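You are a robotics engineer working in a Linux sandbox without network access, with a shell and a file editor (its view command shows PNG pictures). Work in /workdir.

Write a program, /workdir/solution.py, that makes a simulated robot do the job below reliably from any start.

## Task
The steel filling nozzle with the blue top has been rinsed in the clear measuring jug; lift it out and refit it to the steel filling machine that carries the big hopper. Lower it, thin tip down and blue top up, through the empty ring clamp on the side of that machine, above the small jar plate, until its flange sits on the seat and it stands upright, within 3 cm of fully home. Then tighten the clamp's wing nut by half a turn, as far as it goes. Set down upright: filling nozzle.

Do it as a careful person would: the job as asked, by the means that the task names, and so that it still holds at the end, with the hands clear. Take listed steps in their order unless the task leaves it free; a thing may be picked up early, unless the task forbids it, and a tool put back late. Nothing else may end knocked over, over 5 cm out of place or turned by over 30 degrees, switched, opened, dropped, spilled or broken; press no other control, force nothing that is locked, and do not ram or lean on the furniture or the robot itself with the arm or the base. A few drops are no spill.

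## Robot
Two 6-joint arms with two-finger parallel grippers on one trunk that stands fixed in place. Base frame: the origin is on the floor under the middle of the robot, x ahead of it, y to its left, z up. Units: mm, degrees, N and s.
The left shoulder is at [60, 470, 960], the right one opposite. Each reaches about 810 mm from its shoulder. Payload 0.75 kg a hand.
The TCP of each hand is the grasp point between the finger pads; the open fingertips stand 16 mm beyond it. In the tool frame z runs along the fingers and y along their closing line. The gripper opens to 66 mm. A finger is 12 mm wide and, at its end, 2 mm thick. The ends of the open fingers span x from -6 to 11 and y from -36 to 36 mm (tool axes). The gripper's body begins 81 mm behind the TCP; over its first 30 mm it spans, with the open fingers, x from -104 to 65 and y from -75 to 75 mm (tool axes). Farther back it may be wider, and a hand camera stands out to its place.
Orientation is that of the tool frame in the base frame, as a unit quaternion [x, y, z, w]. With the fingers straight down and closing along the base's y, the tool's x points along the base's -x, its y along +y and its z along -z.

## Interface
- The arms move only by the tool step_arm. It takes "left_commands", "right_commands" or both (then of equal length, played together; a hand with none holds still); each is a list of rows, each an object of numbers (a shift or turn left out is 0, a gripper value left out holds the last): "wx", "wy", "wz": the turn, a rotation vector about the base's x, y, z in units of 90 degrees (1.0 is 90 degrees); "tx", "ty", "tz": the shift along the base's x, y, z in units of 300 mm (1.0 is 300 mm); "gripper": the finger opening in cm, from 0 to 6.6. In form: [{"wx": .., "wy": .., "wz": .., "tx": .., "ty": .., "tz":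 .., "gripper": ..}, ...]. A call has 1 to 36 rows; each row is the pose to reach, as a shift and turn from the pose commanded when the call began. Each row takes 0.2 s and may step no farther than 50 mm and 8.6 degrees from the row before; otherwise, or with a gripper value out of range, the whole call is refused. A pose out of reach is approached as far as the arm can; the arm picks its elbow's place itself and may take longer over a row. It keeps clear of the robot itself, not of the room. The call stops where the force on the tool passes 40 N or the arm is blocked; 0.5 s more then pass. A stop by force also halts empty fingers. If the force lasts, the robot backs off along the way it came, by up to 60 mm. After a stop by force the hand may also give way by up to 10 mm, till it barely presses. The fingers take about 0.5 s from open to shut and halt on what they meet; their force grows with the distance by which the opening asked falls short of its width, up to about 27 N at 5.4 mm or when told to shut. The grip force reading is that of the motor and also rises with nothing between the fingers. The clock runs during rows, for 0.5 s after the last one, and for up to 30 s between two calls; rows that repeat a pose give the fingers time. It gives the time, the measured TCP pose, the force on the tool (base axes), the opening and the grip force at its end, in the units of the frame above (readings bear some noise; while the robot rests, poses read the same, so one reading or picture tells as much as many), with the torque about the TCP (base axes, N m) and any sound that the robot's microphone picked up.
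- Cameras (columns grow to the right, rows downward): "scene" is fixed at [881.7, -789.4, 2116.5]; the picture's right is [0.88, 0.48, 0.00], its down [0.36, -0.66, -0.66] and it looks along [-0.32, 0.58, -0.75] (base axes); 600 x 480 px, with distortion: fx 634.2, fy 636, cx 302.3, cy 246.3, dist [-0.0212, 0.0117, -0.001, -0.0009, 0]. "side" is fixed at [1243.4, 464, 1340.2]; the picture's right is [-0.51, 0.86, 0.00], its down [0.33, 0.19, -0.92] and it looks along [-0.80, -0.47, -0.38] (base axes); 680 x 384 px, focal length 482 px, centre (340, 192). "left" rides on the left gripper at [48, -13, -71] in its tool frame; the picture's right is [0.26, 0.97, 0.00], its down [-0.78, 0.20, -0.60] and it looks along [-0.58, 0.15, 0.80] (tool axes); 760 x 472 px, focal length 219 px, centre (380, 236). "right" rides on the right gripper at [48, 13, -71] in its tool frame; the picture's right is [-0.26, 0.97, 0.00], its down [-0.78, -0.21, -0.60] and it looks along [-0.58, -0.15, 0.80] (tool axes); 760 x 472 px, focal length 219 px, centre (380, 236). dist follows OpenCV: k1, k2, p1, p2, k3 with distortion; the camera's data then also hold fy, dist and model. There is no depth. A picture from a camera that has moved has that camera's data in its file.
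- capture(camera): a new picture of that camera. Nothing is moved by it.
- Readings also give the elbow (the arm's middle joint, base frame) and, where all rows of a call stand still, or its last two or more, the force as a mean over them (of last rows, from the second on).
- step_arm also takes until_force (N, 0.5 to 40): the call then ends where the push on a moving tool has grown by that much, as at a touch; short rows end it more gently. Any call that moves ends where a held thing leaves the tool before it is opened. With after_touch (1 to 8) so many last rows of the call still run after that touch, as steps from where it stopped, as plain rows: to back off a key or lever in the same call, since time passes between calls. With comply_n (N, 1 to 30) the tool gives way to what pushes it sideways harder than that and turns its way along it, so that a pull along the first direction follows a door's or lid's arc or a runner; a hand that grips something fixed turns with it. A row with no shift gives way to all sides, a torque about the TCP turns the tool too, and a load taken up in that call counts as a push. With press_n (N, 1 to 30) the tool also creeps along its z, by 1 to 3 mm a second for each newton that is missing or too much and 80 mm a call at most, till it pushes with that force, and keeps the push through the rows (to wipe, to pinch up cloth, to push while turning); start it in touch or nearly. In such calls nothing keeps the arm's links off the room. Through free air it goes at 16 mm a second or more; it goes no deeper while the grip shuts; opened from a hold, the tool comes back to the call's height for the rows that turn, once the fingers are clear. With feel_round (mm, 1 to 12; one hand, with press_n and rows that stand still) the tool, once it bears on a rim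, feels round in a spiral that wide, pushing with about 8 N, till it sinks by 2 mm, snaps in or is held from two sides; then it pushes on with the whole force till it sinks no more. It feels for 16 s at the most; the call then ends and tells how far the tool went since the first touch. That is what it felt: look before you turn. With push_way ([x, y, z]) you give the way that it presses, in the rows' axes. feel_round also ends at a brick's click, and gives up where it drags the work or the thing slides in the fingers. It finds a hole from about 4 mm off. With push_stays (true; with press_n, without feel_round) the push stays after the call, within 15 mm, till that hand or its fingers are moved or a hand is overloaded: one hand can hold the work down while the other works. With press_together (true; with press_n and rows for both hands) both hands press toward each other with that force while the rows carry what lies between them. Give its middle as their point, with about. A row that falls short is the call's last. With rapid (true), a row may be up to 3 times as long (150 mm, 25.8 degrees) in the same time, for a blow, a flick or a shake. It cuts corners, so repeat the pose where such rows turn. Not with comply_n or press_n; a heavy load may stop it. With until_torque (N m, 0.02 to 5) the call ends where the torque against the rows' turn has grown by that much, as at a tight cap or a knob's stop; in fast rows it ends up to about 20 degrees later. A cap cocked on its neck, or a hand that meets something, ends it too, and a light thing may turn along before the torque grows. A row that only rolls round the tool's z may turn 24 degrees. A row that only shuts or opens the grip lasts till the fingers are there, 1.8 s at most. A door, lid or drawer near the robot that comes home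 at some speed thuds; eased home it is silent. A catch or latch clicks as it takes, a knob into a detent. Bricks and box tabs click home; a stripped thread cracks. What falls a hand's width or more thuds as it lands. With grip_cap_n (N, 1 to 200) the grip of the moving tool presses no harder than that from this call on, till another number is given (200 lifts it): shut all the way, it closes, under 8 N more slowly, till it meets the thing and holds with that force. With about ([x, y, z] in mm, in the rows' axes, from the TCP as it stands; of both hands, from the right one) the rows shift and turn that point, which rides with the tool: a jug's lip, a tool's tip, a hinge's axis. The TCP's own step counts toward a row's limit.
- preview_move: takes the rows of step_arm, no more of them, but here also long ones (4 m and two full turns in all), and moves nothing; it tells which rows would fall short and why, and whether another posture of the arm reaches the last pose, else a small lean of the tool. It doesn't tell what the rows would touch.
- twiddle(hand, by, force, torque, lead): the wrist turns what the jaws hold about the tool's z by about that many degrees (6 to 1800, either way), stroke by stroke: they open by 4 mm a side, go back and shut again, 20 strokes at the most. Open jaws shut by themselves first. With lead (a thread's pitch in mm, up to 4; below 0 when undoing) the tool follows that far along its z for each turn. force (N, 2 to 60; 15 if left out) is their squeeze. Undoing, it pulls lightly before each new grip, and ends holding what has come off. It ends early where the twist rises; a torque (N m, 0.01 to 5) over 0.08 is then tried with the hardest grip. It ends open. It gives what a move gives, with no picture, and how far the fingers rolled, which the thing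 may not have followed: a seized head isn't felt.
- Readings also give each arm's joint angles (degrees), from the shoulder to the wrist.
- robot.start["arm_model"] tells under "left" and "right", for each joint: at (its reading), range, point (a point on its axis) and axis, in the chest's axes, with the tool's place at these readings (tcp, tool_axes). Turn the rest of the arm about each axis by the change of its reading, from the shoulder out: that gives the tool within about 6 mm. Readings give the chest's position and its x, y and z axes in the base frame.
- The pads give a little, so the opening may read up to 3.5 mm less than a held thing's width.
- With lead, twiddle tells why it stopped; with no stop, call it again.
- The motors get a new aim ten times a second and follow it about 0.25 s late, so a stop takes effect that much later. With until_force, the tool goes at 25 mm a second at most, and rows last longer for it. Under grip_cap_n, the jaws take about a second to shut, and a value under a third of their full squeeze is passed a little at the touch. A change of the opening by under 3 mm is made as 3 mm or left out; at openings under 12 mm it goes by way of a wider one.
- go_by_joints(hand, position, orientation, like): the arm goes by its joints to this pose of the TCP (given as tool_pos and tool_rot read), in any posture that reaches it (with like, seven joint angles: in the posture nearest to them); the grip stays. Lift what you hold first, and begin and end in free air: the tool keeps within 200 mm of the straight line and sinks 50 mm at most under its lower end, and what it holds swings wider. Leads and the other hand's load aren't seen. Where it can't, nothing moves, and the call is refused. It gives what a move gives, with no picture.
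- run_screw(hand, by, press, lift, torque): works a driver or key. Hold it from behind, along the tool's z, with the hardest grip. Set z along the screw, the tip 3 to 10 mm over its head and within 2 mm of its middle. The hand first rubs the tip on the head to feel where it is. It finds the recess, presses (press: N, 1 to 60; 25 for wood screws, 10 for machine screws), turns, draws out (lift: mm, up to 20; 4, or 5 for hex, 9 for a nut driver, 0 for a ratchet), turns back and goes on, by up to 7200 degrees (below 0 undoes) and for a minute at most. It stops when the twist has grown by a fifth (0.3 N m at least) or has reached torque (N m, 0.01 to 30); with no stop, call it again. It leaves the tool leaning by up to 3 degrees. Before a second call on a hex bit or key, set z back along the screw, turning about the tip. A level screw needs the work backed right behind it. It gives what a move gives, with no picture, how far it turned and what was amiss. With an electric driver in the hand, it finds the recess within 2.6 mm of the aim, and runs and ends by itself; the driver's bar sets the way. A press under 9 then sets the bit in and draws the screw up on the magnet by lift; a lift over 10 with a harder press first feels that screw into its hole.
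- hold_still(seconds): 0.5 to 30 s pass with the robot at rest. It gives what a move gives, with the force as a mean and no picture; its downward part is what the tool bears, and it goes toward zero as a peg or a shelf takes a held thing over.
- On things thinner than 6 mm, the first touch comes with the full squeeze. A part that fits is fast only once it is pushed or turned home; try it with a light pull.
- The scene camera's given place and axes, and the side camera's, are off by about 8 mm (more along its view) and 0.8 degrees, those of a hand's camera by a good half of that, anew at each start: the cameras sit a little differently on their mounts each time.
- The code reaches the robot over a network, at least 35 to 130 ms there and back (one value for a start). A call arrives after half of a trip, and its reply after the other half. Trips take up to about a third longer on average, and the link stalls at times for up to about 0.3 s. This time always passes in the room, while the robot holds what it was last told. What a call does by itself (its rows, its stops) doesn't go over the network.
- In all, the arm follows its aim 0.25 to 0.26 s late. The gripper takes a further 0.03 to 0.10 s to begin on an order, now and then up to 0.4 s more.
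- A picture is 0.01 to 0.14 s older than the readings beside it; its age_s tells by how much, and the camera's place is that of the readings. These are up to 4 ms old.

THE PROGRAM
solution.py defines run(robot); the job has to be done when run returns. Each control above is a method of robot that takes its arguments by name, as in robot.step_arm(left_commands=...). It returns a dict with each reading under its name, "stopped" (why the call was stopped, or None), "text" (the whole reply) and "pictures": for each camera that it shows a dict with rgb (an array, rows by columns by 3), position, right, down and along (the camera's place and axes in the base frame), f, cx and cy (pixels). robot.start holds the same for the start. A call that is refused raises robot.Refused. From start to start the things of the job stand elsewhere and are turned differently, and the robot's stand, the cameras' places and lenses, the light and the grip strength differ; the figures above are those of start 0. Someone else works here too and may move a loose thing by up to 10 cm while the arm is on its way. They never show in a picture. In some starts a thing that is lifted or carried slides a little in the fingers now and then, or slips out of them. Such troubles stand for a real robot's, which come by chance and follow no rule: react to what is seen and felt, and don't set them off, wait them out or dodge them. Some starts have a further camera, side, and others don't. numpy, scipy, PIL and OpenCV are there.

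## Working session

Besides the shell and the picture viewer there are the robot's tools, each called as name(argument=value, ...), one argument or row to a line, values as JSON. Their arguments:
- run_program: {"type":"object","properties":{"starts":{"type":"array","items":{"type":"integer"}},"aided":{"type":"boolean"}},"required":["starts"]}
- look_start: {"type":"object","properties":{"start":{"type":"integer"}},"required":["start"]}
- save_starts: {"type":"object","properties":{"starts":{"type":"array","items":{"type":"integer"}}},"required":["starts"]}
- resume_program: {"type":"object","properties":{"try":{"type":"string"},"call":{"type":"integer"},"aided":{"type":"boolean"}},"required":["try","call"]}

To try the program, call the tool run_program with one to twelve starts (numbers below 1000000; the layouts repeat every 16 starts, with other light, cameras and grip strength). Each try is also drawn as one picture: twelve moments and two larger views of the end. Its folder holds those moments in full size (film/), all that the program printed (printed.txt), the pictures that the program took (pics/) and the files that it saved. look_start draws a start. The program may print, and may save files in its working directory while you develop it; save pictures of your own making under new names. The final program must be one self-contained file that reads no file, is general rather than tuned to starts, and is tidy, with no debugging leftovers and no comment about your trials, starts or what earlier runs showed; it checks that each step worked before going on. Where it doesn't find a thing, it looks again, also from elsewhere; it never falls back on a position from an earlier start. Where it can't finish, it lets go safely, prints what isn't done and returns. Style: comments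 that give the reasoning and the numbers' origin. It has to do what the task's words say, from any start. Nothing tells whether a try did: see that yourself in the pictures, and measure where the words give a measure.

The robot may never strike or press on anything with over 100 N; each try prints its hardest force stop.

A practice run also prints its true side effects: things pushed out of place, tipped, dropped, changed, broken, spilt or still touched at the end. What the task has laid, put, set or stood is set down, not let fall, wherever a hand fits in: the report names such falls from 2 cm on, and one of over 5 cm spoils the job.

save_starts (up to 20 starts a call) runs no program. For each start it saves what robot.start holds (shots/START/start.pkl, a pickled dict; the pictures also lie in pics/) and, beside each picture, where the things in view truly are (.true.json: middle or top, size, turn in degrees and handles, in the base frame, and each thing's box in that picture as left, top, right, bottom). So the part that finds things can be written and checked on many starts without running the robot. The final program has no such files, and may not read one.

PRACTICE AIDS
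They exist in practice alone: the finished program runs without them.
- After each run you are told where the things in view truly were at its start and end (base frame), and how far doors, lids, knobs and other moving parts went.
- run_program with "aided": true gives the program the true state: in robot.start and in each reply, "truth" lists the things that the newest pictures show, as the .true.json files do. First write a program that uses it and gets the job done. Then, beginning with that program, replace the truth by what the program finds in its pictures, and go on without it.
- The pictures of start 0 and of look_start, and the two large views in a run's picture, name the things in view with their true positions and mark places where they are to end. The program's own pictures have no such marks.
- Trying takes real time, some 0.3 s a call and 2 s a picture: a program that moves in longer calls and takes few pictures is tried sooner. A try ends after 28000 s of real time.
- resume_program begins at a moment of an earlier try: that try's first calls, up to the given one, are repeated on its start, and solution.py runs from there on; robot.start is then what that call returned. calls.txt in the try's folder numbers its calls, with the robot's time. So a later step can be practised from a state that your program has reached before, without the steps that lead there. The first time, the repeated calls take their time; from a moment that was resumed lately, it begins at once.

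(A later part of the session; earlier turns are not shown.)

run_program(
  starts=[136,137,138,139,140,141,142,143],
  aided=false,
)

```text
start 136: the program ran to its end; ended at 97 s after 63 calls; force stops 0; side effects: none; picture: runs/039_start136/film.png
truly, at the start (base frame, mm): wide filling nozzle middle [475.0, -17.0, 968.0], turned -90.0 degrees; nozzle holder top [750.0, 320.0, 918.0], turned -90.0 degrees; clamp wing nut middle [724.0, 272.0, 1023.0], turned to 180.0 degrees (shut 0.0, open 180.0); lotion jug middle [475.0, -32.0, 920.0], turned -90.0 degrees
truly, at the end (base frame, mm): wide filling nozzle middle [750.0, 320.0, 1044.0], turned -90.0 degrees; nozzle holder top [750.0, 320.0, 918.0], turned -90.0 degrees; clamp wing nut middle [723.0, 272.0, 1023.0], turned to -0.0 degrees (shut 0.0, open 180.0); nozzle clamp middle [732.0, 310.0, 1024.0], turned to 0.8 degrees (shut 0.0, open 40.0); rear clamp half middle [768.0, 310.0, 1024.0], turned to 0.8 degrees (shut 0.0, open 40.0); fill button middle [675.0, 480.0, 951.0], slid to -0.0 (shut 0.0, open 3.0); purge cup middle [850.0, 210.0, 876.0], turned -90.0 degrees; hopper lid middle [850.0, 475.0, 1282.0], turned -90.0 degrees; open cream jar middle [645.0, 10.0, 868.0], turned -40.0 degrees; dose dial middle [675.0, 610.0, 955.0], turned to 120.0 degrees (shut 0.0, open 120.0); lotion jug middle [475.0, -32.0, 920.0], turned -90.0 degrees; seals drawer middle [502.0, 130.0, 738.0], slid to 0.0 (shut 0.0, open 340.0); fine filling nozzle middle [1005.0, 410.0, 974.0], turned -90.0 degrees; open cream jar middle [660.0, -75.0, 868.0], turned -15.0 degrees
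truly, parts that move: clamp wing nut turns from 0 (shut) to 180 (open) degrees: 180 at the start, -0 to 180 on the way, -0 at the end; nozzle clamp turns from 0 (shut) to 40 (open) degrees: 0 at the start, 0 to 0.8 on the way, 0.8 at the end; rear clamp half turns from 0 (shut) to 40 (open) degrees: 0 at the start, 0 to 0.8 on the way, 0.8 at the end; fill button slides from 0 (shut) to 3 (open) mm: -0 at the start, -0 to -0 on the way, -0 at the end; dose dial turns from 0 (shut) to 120 (open) degrees: 120 at the start, 120 to 120 on the way, 120 at the end; seals drawer slides from 0 (shut) to 340 (open) mm: 0 at the start, 0 to 0 on the way, 0 at the end; filler piston slides from 0 (shut) to 40 (open) mm: -0 at the start, -0 to -0 on the way, -0 at the end; filler power switch turns from 0 (shut) to 90 (open) degrees: 90 at the start, 90 to 90 on the way, 90 at the end
Done: the nozzle stands in the ring clamp, and the wing nut is at its stop.

start 137: the program ran to its end; ended at 97 s after 63 calls; force stops 0; side effects: none; picture: runs/039_start137/film.png
truly, at the start (base frame, mm): wide filling nozzle middle [475.0, 19.0, 968.0], turned -90.0 degrees; nozzle holder top [750.0, 320.0, 918.0], turned -90.0 degrees; clamp wing nut middle [724.0, 272.0, 1023.0], turned to 180.0 degrees (shut 0.0, open 180.0); lotion jug middle [475.0, 4.0, 920.0], turned -90.0 degrees
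truly, at the end (base frame, mm): wide filling nozzle middle [749.0, 321.0, 1044.0], turned -90.0 degrees; nozzle holder top [750.0, 320.0, 918.0], turned -90.0 degrees; clamp wing nut middle [724.0, 272.0, 1023.0], turned to -0.0 degrees (shut 0.0, open 180.0); nozzle clamp middle [733.0, 310.0, 1024.0], turned to 0.1 degrees (shut 0.0, open 40.0); rear clamp half middle [767.0, 310.0, 1024.0], turned to 0.1 degrees (shut 0.0, open 40.0); fill button middle [675.0, 480.0, 951.0], slid to -0.0 (shut 0.0, open 3.0); purge cup middle [850.0, 210.0, 876.0], turned -90.0 degrees; hopper lid middle [850.0, 475.0, 1282.0], turned -90.0 degrees; lotion jug middle [475.0, 4.0, 920.0], turned -90.0 degrees; open cream jar middle [645.0, 10.0, 868.0], turned -40.0 degrees; dose dial middle [675.0, 610.0, 955.0], turned to 120.0 degrees (shut 0.0, open 120.0); seals drawer middle [502.0, 130.0, 738.0], slid to 0.0 (shut 0.0, open 340.0); fine filling nozzle middle [1005.0, 410.0, 974.0], turned -90.0 degrees; open cream jar middle [660.0, -75.0, 868.0], turned -15.0 degrees
truly, parts that move: clamp wing nut turns from 0 (shut) to 180 (open) degrees: 180 at the start, -0 to 180 on the way, -0 at the end; nozzle clamp turns from 0 (shut) to 40 (open) degrees: 0 at the start, 0 to 0.1 on the way, 0.1 at the end; rear clamp half turns from 0 (shut) to 40 (open) degrees: 0 at the start, 0 to 0.1 on the way, 0.1 at the end; fill button slides from 0 (shut) to 3 (open) mm: -0 at the start, -0 to -0 on the way, -0 at the end; dose dial turns from 0 (shut) to 120 (open) degrees: 120 at the start, 120 to 120 on the way, 120 at the end; seals drawer slides from 0 (shut) to 340 (open) mm: 0 at the start, 0 to 0 on the way, 0 at the end; filler piston slides from 0 (shut) to 40 (open) mm: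 -0 at the start, -0 to -0 on the way, -0 at the end; filler power switch turns from 0 (shut) to 90 (open) degrees: 90 at the start, 90 to 90 on the way, 90 at the end
Done: the nozzle stands in the ring clamp, and the wing nut is at its stop.

start 138: the program ran to its end; ended at 117 s after 79 calls; force stops 0; side effects: none; picture: runs/039_start138/film.png
truly, at the start (base frame, mm): wide filling nozzle middle [375.0, -39.0, 968.0], turned -90.0 degrees; nozzle holder top [650.0, 120.0, 918.0], turned -90.0 degrees; clamp wing nut middle [624.0, 72.0, 1023.0], turned to 180.0 degrees (shut 0.0, open 180.0); lotion jug middle [375.0, -54.0, 920.0], turned -90.0 degrees; nozzle clamp middle [633.0, 110.0, 1024.0], turned to 0.0 degrees (shut 0.0, open 40.0); fill button middle [575.0, 280.0, 951.0], slid to -0.0 (shut 0.0, open 3.0); open cream jar middle [545.0, -190.0, 868.0], turned -40.0 degrees; rear clamp half middle [667.0, 110.0, 1024.0], turned to 0.0 degrees (shut 0.0, open 40.0); seals drawer middle [402.0, -70.0, 738.0], slid to 0.0 (shut 0.0, open 340.0); open cream jar middle [560.0, -275.0, 868.0], turned -15.0 degrees
truly, at the end (base frame, mm): wide filling nozzle middle [649.0, 119.0, 1044.0], turned -100.0 degrees; nozzle holder top [650.0, 120.0, 918.0], turned -90.0 degrees; clamp wing nut middle [624.0, 72.0, 1023.0], turned to -0.0 degrees (shut 0.0, open 180.0); nozzle clamp middle [633.0, 110.0, 1024.0], turned to 0.1 degrees (shut 0.0, open 40.0); rear clamp half middle [667.0, 110.0, 1024.0], turned to 0.1 degrees (shut 0.0, open 40.0); fill button middle [575.0, 280.0, 951.0], slid to -0.0 (shut 0.0, open 3.0); lotion jug middle [375.0, -54.0, 920.0], turned -90.0 degrees; purge cup middle [750.0, 10.0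, 876.0], turned -90.0 degrees; hopper lid middle [750.0, 275.0, 1282.0], turned -90.0 degrees; open cream jar middle [545.0, -190.0, 868.0], turned -40.0 degrees; jar cap middle [545.0, -475.0, 886.0], turned -50.0 degrees; dose dial middle [575.0, 410.0, 955.0], turned to 120.0 degrees (shut 0.0, open 120.0); jar cap middle [555.0, -390.0, 886.0], turned -90.0 degrees; filled cream jar middle [545.0, -475.0, 868.0], turned -50.0 degrees; filled cream jar middle [555.0, -390.0, 868.0], turned -90.0 degrees; fine filling nozzle middle [905.0, 210.0, 974.0], turned -90.0 degrees
truly, parts that move: clamp wing nut turns from 0 (shut) to 180 (open) degrees: 180 at the start, -0 to 180 on the way, -0 at the end; nozzle clamp turns from 0 (shut) to 40 (open) degrees: 0 at the start, 0 to 0.6 on the way, 0.1 at the end; fill button slides from 0 (shut) to 3 (open) mm: -0 at the start, -0 to -0 on the way, -0 at the end; rear clamp half turns from 0 (shut) to 40 (open) degrees: 0 at the start, 0 to 0.6 on the way, 0.1 at the end; seals drawer slides from 0 (shut) to 340 (open) mm: 0 at the start, 0 to 0 on the way, 0 at the end; dose dial turns from 0 (shut) to 120 (open) degrees: 120 at the start, 120 to 120 on the way, 120 at the end; filler piston slides from 0 (shut) to 40 (open) mm: -0 at the start, -0 to -0 on the way, -0 at the end; filler power switch turns from 0 (shut) to 90 (open) degrees: 90 at the start, 90 to 90 on the way, 90 at the end
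Done: the nozzle stands in the ring clamp, and the wing nut is at its stop.

start 139: the program ran to its end; ended at 97 s after 62 calls; force stops 0; side effects: none; picture: runs/039_start139/film.png
truly, at the start (base frame, mm): wide filling nozzle middle [375.0, 118.0, 968.0], turned -90.0 degrees; nozzle holder top [650.0, 220.0, 918.0], turned -90.0 degrees; clamp wing nut middle [624.0, 172.0, 1023.0], turned to 180.0 degrees (shut 0.0, open 180.0); lotion jug middle [375.0, 103.0, 920.0], turned -90.0 degrees; nozzle clamp middle [633.0, 210.0, 1024.0], turned to 0.0 degrees (shut 0.0, open 40.0); jar cap middle [545.0, -375.0, 886.0], turned -50.0 degrees; fill button middle [575.0, 380.0, 951.0], slid to -0.0 (shut 0.0, open 3.0); filled cream jar middle [545.0, -375.0, 868.0], turned -50.0 degrees; jar puck middle [580.0, -525.0, 892.0], turned -87.0 degrees; rear clamp half middle [667.0, 210.0, 1024.0], turned to 0.0 degrees (shut 0.0, open 40.0); jar cap middle [555.0, -290.0, 886.0], turned -90.0 degrees; filled cream jar middle [555.0, -290.0, 868.0], turned -90.0 degrees; packing drawer middle [402.0, -530.0, 738.0], slid to 0.0 (shut 0.0, open 340.0)
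truly, at the end (base frame, mm): wide filling nozzle middle [649.0, 220.0, 1044.0], turned -90.0 degrees; nozzle holder top [650.0, 220.0, 918.0], turned -90.0 degrees; clamp wing nut middle [624.0, 172.0, 1023.0], turned to -0.0 degrees (shut 0.0, open 180.0); nozzle clamp middle [633.0, 210.0, 1024.0], turned to 0.0 degrees (shut 0.0, open 40.0); rear clamp half middle [667.0, 210.0, 1024.0], turned to 0.0 degrees (shut 0.0, open 40.0); lotion jug middle [375.0, 103.0, 920.0], turned -90.0 degrees; fill button middle [575.0, 380.0, 951.0], slid to -0.0 (shut 0.0, open 3.0); purge cup middle [750.0, 110.0, 876.0], turned -90.0 degrees; hopper lid middle [750.0, 375.0, 1282.0], turned -90.0 degrees; open cream jar middle [545.0, -90.0, 868.0], turned -40.0 degrees; jar cap middle [545.0, -375.0, 886.0], turned -50.0 degrees; filled cream jar middle [545.0, -375.0, 868.0], turned -50.0 degrees; jar puck middle [580.0, -525.0, 892.0], turned -87.0 degrees; jar cap middle [555.0, -290.0, 886.0], turned -90.0 degrees; fine filling nozzle middle [905.0, 310.0, 974.0], turned -90.0 degrees; open cream jar middle [560.0, -175.0, 868.0], turned -15.0 degrees
truly, parts that move: clamp wing nut turns from 0 (shut) to 180 (open) degrees: 180 at the start, -0 to 180 on the way, -0 at the end; nozzle clamp turns from 0 (shut) to 40 (open) degrees: 0 at the start, 0 to 0.4 on the way, 0 at the end; fill button slides from 0 (shut) to 3 (open) mm: -0 at the start, -0 to -0 on the way, -0 at the end; rear clamp half turns from 0 (shut) to 40 (open) degrees: 0 at the start, 0 to 0.4 on the way, 0 at the end; packing drawer slides from 0 (shut) to 340 (open) mm: 0 at the start, 0 to 0 on the way, 0 at the end; dose dial turns from 0 (shut) to 120 (open) degrees: 120 at the start, 120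 to 120 on the way, 120 at the end; filler piston slides from 0 (shut) to 40 (open) mm: -0 at the start, -0 to -0 on the way, -0 at the end
Done: the nozzle stands in the ring clamp, and the wing nut is at its stop.

start 140: the program ran to its end; ended at 116 s after 83 calls; force stops 0; side effects: none; picture: runs/039_start140/film.png
truly, at the start (base frame, mm): wide filling nozzle middle [414.0, 20.0, 968.0], turned -90.0 degrees; nozzle holder top [650.0, 220.0, 918.0], turned -90.0 degrees; clamp wing nut middle [624.0, 172.0, 1023.0], turned to 180.0 degrees (shut 0.0, open 180.0); lotion jug middle [414.0, 5.0, 920.0], turned -90.0 degrees; jar cap middle [545.0, -375.0, 886.0], turned -50.0 degrees; nozzle clamp middle [633.0, 210.0, 1024.0], turned to 0.0 degrees (shut 0.0, open 40.0); filled cream jar middle [545.0, -375.0, 868.0], turned -50.0 degrees; fill button middle [575.0, 380.0, 951.0], slid to -0.0 (shut 0.0, open 3.0); jar puck middle [580.0, -525.0, 892.0], turned -87.0 degrees; jar cap middle [555.0, -290.0, 886.0], turned -90.0 degrees; rear clamp half middle [667.0, 210.0, 1024.0], turned to 0.0 degrees (shut 0.0, open 40.0); filled cream jar middle [555.0, -290.0, 868.0], turned -90.0 degrees; packing drawer middle [402.0, -530.0, 738.0], slid to 0.0 (shut 0.0, open 340.0)
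truly, at the end (base frame, mm): wide filling nozzle middle [650.0, 220.0, 1044.0], turned -87.0 degrees; nozzle holder top [650.0, 220.0, 918.0], turned -90.0 degrees; clamp wing nut middle [624.0, 172.0, 1023.0], turned to -0.0 degrees (shut 0.0, open 180.0); nozzle clamp middle [633.0, 210.0, 1024.0], turned to -0.0 degrees (shut 0.0, open 40.0); rear clamp half middle [667.0, 210.0, 1024.0], turned to -0.0 degrees (shut 0.0, open 40.0); fill button middle [575.0, 380.0, 951.0], slid to -0.0 (shut 0.0, open 3.0); lotion jug middle [414.0, 5.0, 920.0], turned -90.0 degrees; purge cup middle [750.0, 110.0, 876.0], turned -90.0 degrees; hopper lid middle [750.0, 375.0, 1282.0], turned -90.0 degrees; open cream jar middle [545.0, -90.0, 868.0], turned -40.0 degrees; dose dial middle [575.0, 510.0, 955.0], turned to 120.0 degrees (shut 0.0, open 120.0); jar cap middle [545.0, -375.0, 886.0], turned -50.0 degrees; filled cream jar middle [545.0, -375.0, 868.0], turned -50.0 degrees; jar puck middle [580.0, -525.0, 892.0], turned -87.0 degrees; jar cap middle [555.0, -290.0, 886.0], turned -90.0 degrees; fine filling nozzle middle [905.0, 310.0, 974.0], turned -90.0 degrees
truly, parts that move: clamp wing nut turns from 0 (shut) to 180 (open) degrees: 180 at the start, -0 to 180 on the way, -0 at the end; nozzle clamp turns from 0 (shut) to 40 (open) degrees: 0 at the start, 0 to 0.1 on the way, -0 at the end; fill button slides from 0 (shut) to 3 (open) mm: -0 at the start, -0 to -0 on the way, -0 at the end; rear clamp half turns from 0 (shut) to 40 (open) degrees: 0 at the start, 0 to 0.1 on the way, -0 at the end; packing drawer slides from 0 (shut) to 340 (open) mm: 0 at the start, 0 to 0 on the way, 0 at the end; dose dial turns from 0 (shut) to 120 (open) degrees: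 120 at the start, 120 to 120 on the way, 120 at the end; filler piston slides from 0 (shut) to 40 (open) mm: -0 at the start, -0 to -0 on the way, -0 at the end
Done: the nozzle stands in the ring clamp, and the wing nut is at its stop.

start 141: the program ran to its end; ended at 111 s after 71 calls; force stops 0; side effects: none; picture: runs/039_start141/film.png
truly, at the start (base frame, mm): wide filling nozzle middle [375.0, 4.0, 968.0], turned -90.0 degrees; nozzle holder top [650.0, 120.0, 918.0], turned -90.0 degrees; clamp wing nut middle [624.0, 72.0, 1023.0], turned to 180.0 degrees (shut 0.0, open 180.0); lotion jug middle [375.0, -11.0, 920.0], turned -90.0 degrees; jar cap middle [545.0, -475.0, 886.0], turned -50.0 degrees; jar cap middle [555.0, -390.0, 886.0], turned -90.0 degrees; filled cream jar middle [545.0, -475.0, 868.0], turned -50.0 degrees; nozzle clamp middle [633.0, 110.0, 1024.0], turned to 0.0 degrees (shut 0.0, open 40.0); filled cream jar middle [555.0, -390.0, 868.0], turned -90.0 degrees; fill button middle [575.0, 280.0, 951.0], slid to -0.0 (shut 0.0, open 3.0); rear clamp half middle [667.0, 110.0, 1024.0], turned to 0.0 degrees (shut 0.0, open 40.0); jar puck middle [580.0, -625.0, 892.0], turned -87.0 degrees; open cream jar middle [560.0, -275.0, 868.0], turned -15.0 degrees
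truly, at the end (base frame, mm): wide filling nozzle middle [649.0, 120.0, 1044.0], turned -102.0 degrees; nozzle holder top [650.0, 120.0, 918.0], turned -90.0 degrees; clamp wing nut middle [624.0, 72.0, 1023.0], turned to -0.0 degrees (shut 0.0, open 180.0); nozzle clamp middle [633.0, 110.0, 1024.0], turned to -0.0 degrees (shut 0.0, open 40.0); rear clamp half middle [667.0, 110.0, 1024.0], turned to -0.0 degrees (shut 0.0, open 40.0); lotion jug middle [375.0, -11.0, 920.0], turned -90.0 degrees; fill button middle [575.0, 280.0, 951.0], slid to -0.0 (shut 0.0, open 3.0); purge cup middle [750.0, 10.0, 876.0], turned -90.0 degrees; hopper lid middle [750.0, 275.0, 1282.0], turned -90.0 degrees; open cream jar middle [545.0, -190.0, 868.0], turned -40.0 degrees; jar cap middle [545.0, -475.0, 886.0], turned -50.0 degrees; dose dial middle [575.0, 410.0, 955.0], turned to 120.0 degrees (shut 0.0, open 120.0); jar cap middle [555.0, -390.0, 886.0], turned -90.0 degrees; filled cream jar middle [545.0, -475.0, 868.0], turned -50.0 degrees; filled cream jar middle [555.0, -390.0, 868.0], turned -90.0 degrees; seals drawer middle [402.0, -70.0, 738.0], slid to 0.0 (shut 0.0, open 340.0)
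truly, parts that move: clamp wing nut turns from 0 (shut) to 180 (open) degrees: 180 at the start, -0 to 180 on the way, -0 at the end; nozzle clamp turns from 0 (shut) to 40 (open) degrees: 0 at the start, 0 to 0.1 on the way, -0 at the end; fill button slides from 0 (shut) to 3 (open) mm: -0 at the start, -0 to -0 on the way, -0 at the end; rear clamp half turns from 0 (shut) to 40 (open) degrees: 0 at the start, 0 to 0.1 on the way, -0 at the end; dose dial turns from 0 (shut) to 120 (open) degrees: 120 at the start, 120 to 120 on the way, 120 at the end; seals drawer slides from 0 (shut) to 340 (open) mm: 0 at the start, 0 to 0 on the way, 0 at the end; filler piston slides from 0 (shut) to 40 (open) mm: -0 at the start, -0 to -0 on the way, -0 at the end
Done: the nozzle stands in the ring clamp, and the wing nut is at its stop.

start 142: the program ran to its end; ended at 95 s after 62 calls; force stops 0; side effects: none; picture: runs/039_start142/film.png
truly, at the start (base frame, mm): wide filling nozzle middle [375.0, -622.0, 968.0], turned -90.0 degrees; nozzle holder top [650.0, -480.0, 918.0], turned -90.0 degrees; clamp wing nut middle [624.0, -528.0, 1023.0], turned to 180.0 degrees (shut 0.0, open 180.0); fill button middle [575.0, -320.0, 951.0], slid to -0.0 (shut 0.0, open 3.0); lotion jug middle [375.0, -637.0, 920.0], turned -90.0 degrees; dose dial middle [575.0, -190.0, 955.0], turned to 120.0 degrees (shut 0.0, open 120.0); nozzle clamp middle [633.0, -490.0, 1024.0], turned to 0.0 degrees (shut 0.0, open 40.0)
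truly, at the end (base frame, mm): wide filling nozzle middle [650.0, -481.0, 1044.0], turned -80.0 degrees; nozzle holder top [650.0, -480.0, 918.0], turned -90.0 degrees; clamp wing nut middle [623.0, -528.0, 1023.0], turned to -0.0 degrees (shut 0.0, open 180.0); nozzle clamp middle [632.0, -490.0, 1024.0], turned to 0.2 degrees (shut 0.0, open 40.0); rear clamp half middle [668.0, -490.0, 1024.0], turned to 0.2 degrees (shut 0.0, open 40.0); lotion jug middle [375.0, -637.0, 920.0], turned -90.0 degrees; fill button middle [575.0, -320.0, 951.0], slid to -0.0 (shut 0.0, open 3.0); purge cup middle [750.0, -590.0, 876.0], turned -90.0 degrees; hopper lid middle [750.0, -325.0, 1282.0], turned -90.0 degrees; open cream jar middle [545.0, -790.0, 868.0], turned -40.0 degrees; dose dial middle [575.0, -190.0, 955.0], turned to 120.0 degrees (shut 0.0, open 120.0); fine filling nozzle middle [905.0, -390.0, 974.0], turned -90.0 degrees
truly, parts that move: clamp wing nut turns from 0 (shut) to 180 (open) degrees: 180 at the start, -0 to 180 on the way, -0 at the end; fill button slides from 0 (shut) to 3 (open) mm: -0 at the start, -0 to -0 on the way, -0 at the end; dose dial turns from 0 (shut) to 120 (open) degrees: 120 at the start, 120 to 120 on the way, 120 at the end; nozzle clamp turns from 0 (shut) to 40 (open) degrees: 0 at the start, 0 to 0.7 on the way, 0.2 at the end; rear clamp half turns from 0 (shut) to 40 (open) degrees: 0 at the start, 0 to 0.7 on the way, 0.2 at the end; filler piston slides from 0 (shut) to 40 (open) mm: -0 at the start, -0 to -0 on the way, -0 at the end
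Done: the nozzle stands in the ring clamp, and the wing nut is at its stop.

start 143: the program ran to its end; ended at 94 s after 62 calls; force stops 0; side effects: none; picture: runs/039_start143/film.png
truly, at the start (base frame, mm): wide filling nozzle middle [375.0, -622.0, 968.0], turned -90.0 degrees; nozzle holder top [650.0, -480.0, 918.0], turned -90.0 degrees; clamp wing nut middle [624.0, -528.0, 1023.0], turned to 180.0 degrees (shut 0.0, open 180.0); fill button middle [575.0, -320.0, 951.0], slid to -0.0 (shut 0.0, open 3.0); dose dial middle [575.0, -190.0, 955.0], turned to 120.0 degrees (shut 0.0, open 120.0); nozzle clamp middle [633.0, -490.0, 1024.0], turned to 0.0 degrees (shut 0.0, open 40.0); lotion jug middle [375.0, -637.0, 920.0], turned -90.0 degrees; rear clamp half middle [667.0, -490.0, 1024.0], turned to 0.0 degrees (shut 0.0, open 40.0); filler power switch middle [575.0, -60.0, 955.0], turned to 90.0 degrees (shut 0.0, open 90.0); hopper lid middle [750.0, -325.0, 1282.0], turned -90.0 degrees
truly, at the end (base frame, mm): wide filling nozzle middle [651.0, -481.0, 1044.0], turned -80.0 degrees; nozzle holder top [650.0, -480.0, 918.0], turned -90.0 degrees; clamp wing nut middle [624.0, -528.0, 1023.0], turned to -0.0 degrees (shut 0.0, open 180.0); nozzle clamp middle [633.0, -490.0, 1024.0], turned to 0.0 degrees (shut 0.0, open 40.0); rear clamp half middle [667.0, -490.0, 1024.0], turned to 0.0 degrees (shut 0.0, open 40.0); lotion jug middle [375.0, -637.0, 920.0], turned -90.0 degrees; fill button middle [575.0, -320.0, 951.0], slid to -0.0 (shut 0.0, open 3.0); purge cup middle [750.0, -590.0, 876.0], turned -90.0 degrees; hopper lid middle [750.0, -325.0, 1282.0], turned -90.0 degrees; open cream jar middle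 [545.0, -790.0, 868.0], turned -40.0 degrees; dose dial middle [575.0, -190.0, 955.0], turned to 120.0 degrees (shut 0.0, open 120.0); seals drawer middle [402.0, -670.0, 738.0], slid to 0.0 (shut 0.0, open 340.0); fine filling nozzle middle [905.0, -390.0, 974.0], turned -90.0 degrees; open cream jar middle [560.0, -875.0, 868.0], turned -15.0 degrees
truly, parts that move: clamp wing nut turns from 0 (shut) to 180 (open) degrees: 180 at the start, -0 to 180 on the way, -0 at the end; fill button slides from 0 (shut) to 3 (open) mm: -0 at the start, -0 to -0 on the way, -0 at the end; dose dial turns from 0 (shut) to 120 (open) degrees: 120 at the start, 120 to 120 on the way, 120 at the end; nozzle clamp turns from 0 (shut) to 40 (open) degrees: 0 at the start, 0 to 0 on the way, 0 at the end; rear clamp half turns from 0 (shut) to 40 (open) degrees: 0 at the start, 0 to 0 on the way, 0 at the end; filler power switch turns from 0 (shut) to 90 (open) degrees: 90 at the start, 90 to 90 on the way, 90 at the end; seals drawer slides from 0 (shut) to 340 (open) mm: 0 at the start, 0 to 0 on the way, 0 at the end; filler piston slides from 0 (shut) to 40 (open) mm: -0 at the start, -0 to -0 on the way, -0 at the end
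Done: the nozzle stands in the ring clamp, and the wing nut is at its stop.
```

View /workdir/runs/039_start140/film.png

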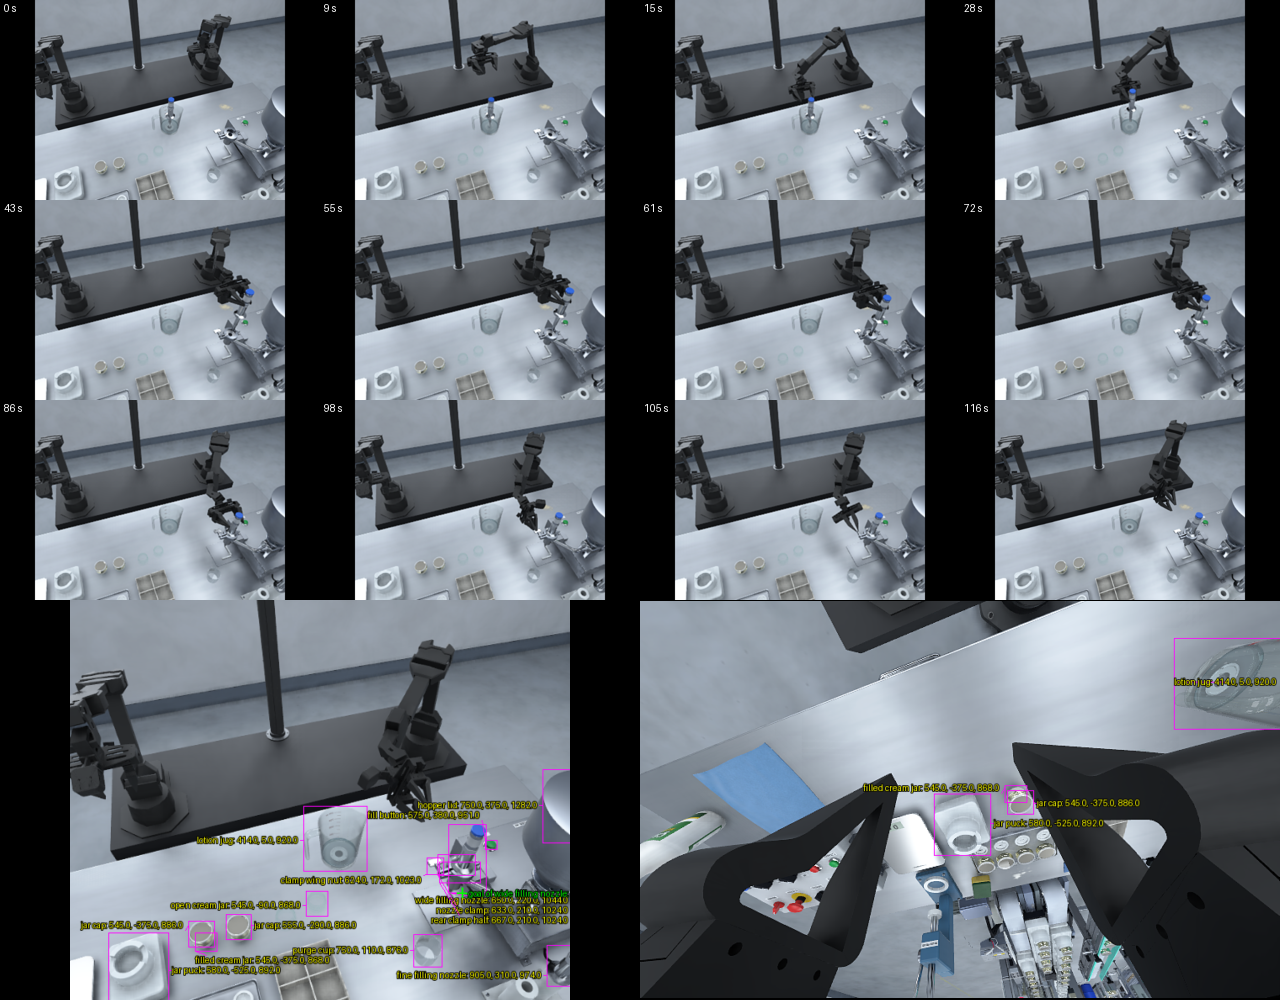

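View /workdir/runs/039_start143/film.png

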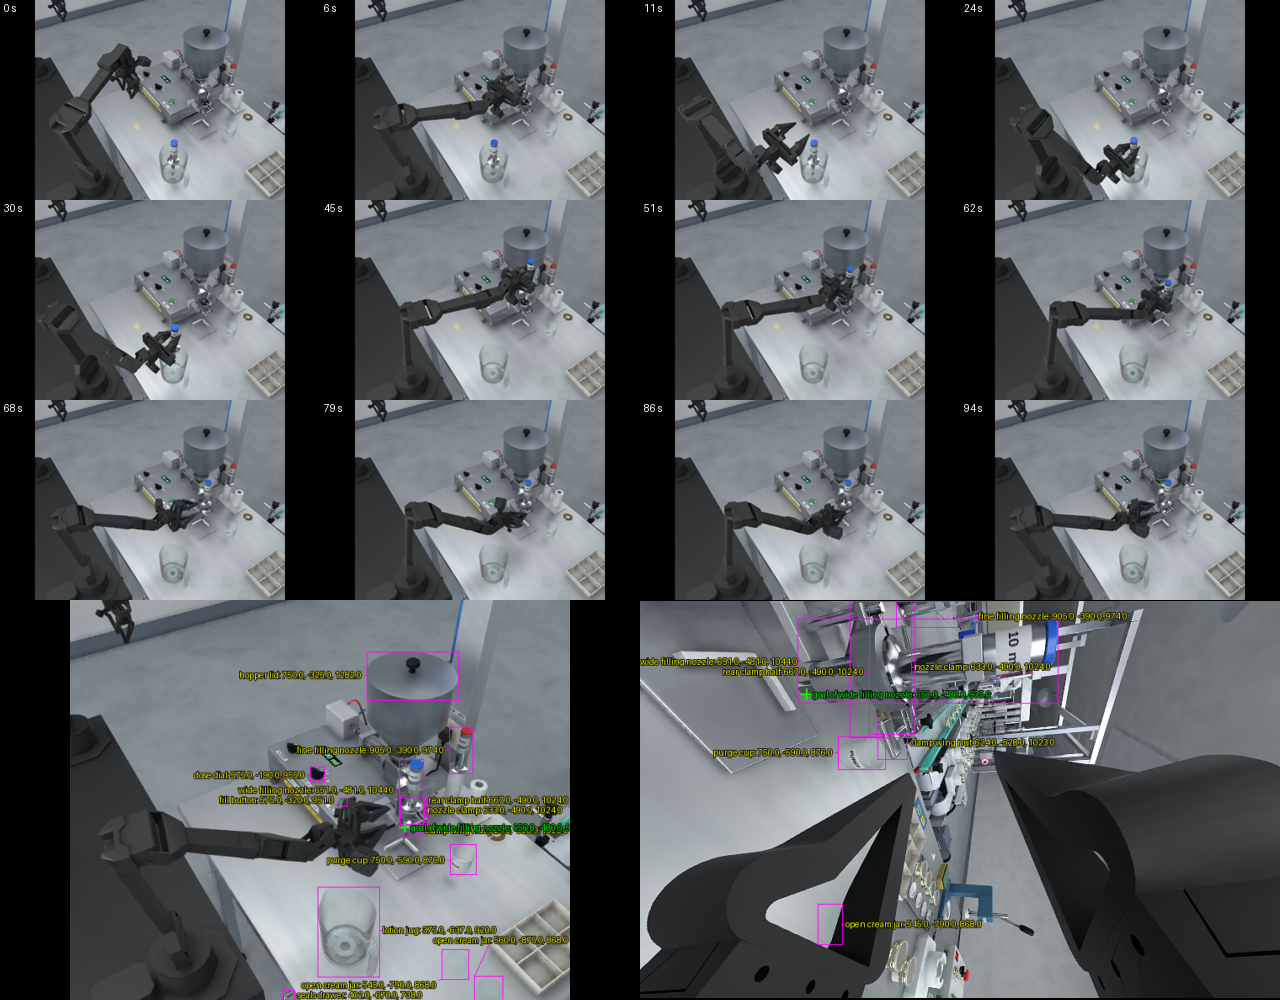

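```bash
cd /workdir && for d in runs/038_start* runs/039_start*; do echo "== $d: $(cat $d/printed.txt | tr '\n' '|')"; done; cat runs/039_start140/calls.txt | cut -c1-170 | head -100
```

```text
== runs/038_start128: Done: the nozzle stands in the ring clamp, and the wing nut is at its stop.|
== runs/038_start129: Done: the nozzle stands in the ring clamp, and the wing nut is at its stop.|
== runs/038_start130: Done: the nozzle stands in the ring clamp, and the wing nut is at its stop.|
== runs/038_start131: Done: the nozzle stands in the ring clamp, and the wing nut is at its stop.|
== runs/038_start132: Done: the nozzle stands in the ring clamp, and the wing nut is at its stop.|
== runs/038_start133: Done: the nozzle stands in the ring clamp, and the wing nut is at its stop.|
== runs/038_start134: Done: the nozzle stands in the ring clamp, and the wing nut is at its stop.|
== runs/038_start135: Done: the nozzle stands in the ring clamp, and the wing nut is at its stop.|
== runs/039_start136: Done: the nozzle stands in the ring clamp, and the wing nut is at its stop.|
== runs/039_start137: Done: the nozzle stands in the ring clamp, and the wing nut is at its stop.|
== runs/039_start138: Done: the nozzle stands in the ring clamp, and the wing nut is at its stop.|
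== runs/039_start139: Done: the nozzle stands in the ring clamp, and the wing nut is at its stop.|
== runs/039_start140: Done: the nozzle stands in the ring clamp, and the wing nut is at its stop.|
== runs/039_start141: Done: the nozzle stands in the ring clamp, and the wing nut is at its stop.|
== runs/039_start142: Done: the nozzle stands in the ring clamp, and the wing nut is at its stop.|
== runs/039_start143: Done: the nozzle stands in the ring clamp, and the wing nut is at its stop.|
1 0.5 s capture
2 5.0 s go_by_joints
3 5.1 s capture
4 9.1 s step_arm
5 9.1 s capture
6 10.6 s step_arm
7 14.8 s step_arm
8 14.9 s capture
9 16.9 s step_arm
10 17.0 s capture
11 18.8 s step_arm
12 18.9 s capture
13 20.9 s step_arm
14 21.0 s capture
15 23.1 s step_arm
16 23.1 s capture
17 25.4 s step_arm
18 25.4 s capture
19 27.9 s step_arm
20 27.9 s capture
21 30.0 s step_arm
22 30.0 s capture
23 32.3 s step_arm
24 32.3 s capture
25 34.6 s step_arm
26 34.6 s capture
27 38.9 s step_arm
28 39.0 s capture
29 42.6 s step_arm
30 42.7 s capture
31 44.6 s step_arm
32 44.6 s capture
33 46.3 s step_arm
34 47.5 s step_arm
35 48.6 s step_arm
36 49.8 s step_arm
37 49.9 s capture
38 52.5 s step_arm
39 52.5 s capture
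40 55.4 s step_arm
41 55.5 s capture
42 57.6 s step_arm
43 57.7 s capture
44 59.3 s step_arm
45 60.5 s step_arm
46 61.7 s step_arm
47 61.8 s capture
48 64.1 s step_arm
49 64.1 s capture
50 66.8 s step_arm
51 66.8 s capture
52 68.7 s step_arm
53 68.8 s capture
54 70.7 s step_arm
55 71.9 s step_arm
56 72.0 s capture
57 74.3 s step_arm
58 74.3 s capture
59 76.8 s step_arm
60 76.8 s capture
61 79.3 s step_arm
62 79.3 s capture
63 82.2 s step_arm
64 82.2 s capture
65 84.1 s step_arm
66 85.6 s step_arm
67 87.4 s step_arm
68 87.5 s capture
69 90.1 s go_by_joints
70 91.6 s step_arm
71 93.8 s step_arm
72 95.2 s step_arm
73 96.6 s step_arm
74 98.3 s step_arm
75 101.9 s step_arm
76 105.4 s step_arm
77 108.6 s step_arm
78 110.2 s step_arm
79 111.3 s step_arm
80 112.9 s step_arm
81 114.5 s step_arm
82 116.3 s step_arm
83 116.3 s capture
```

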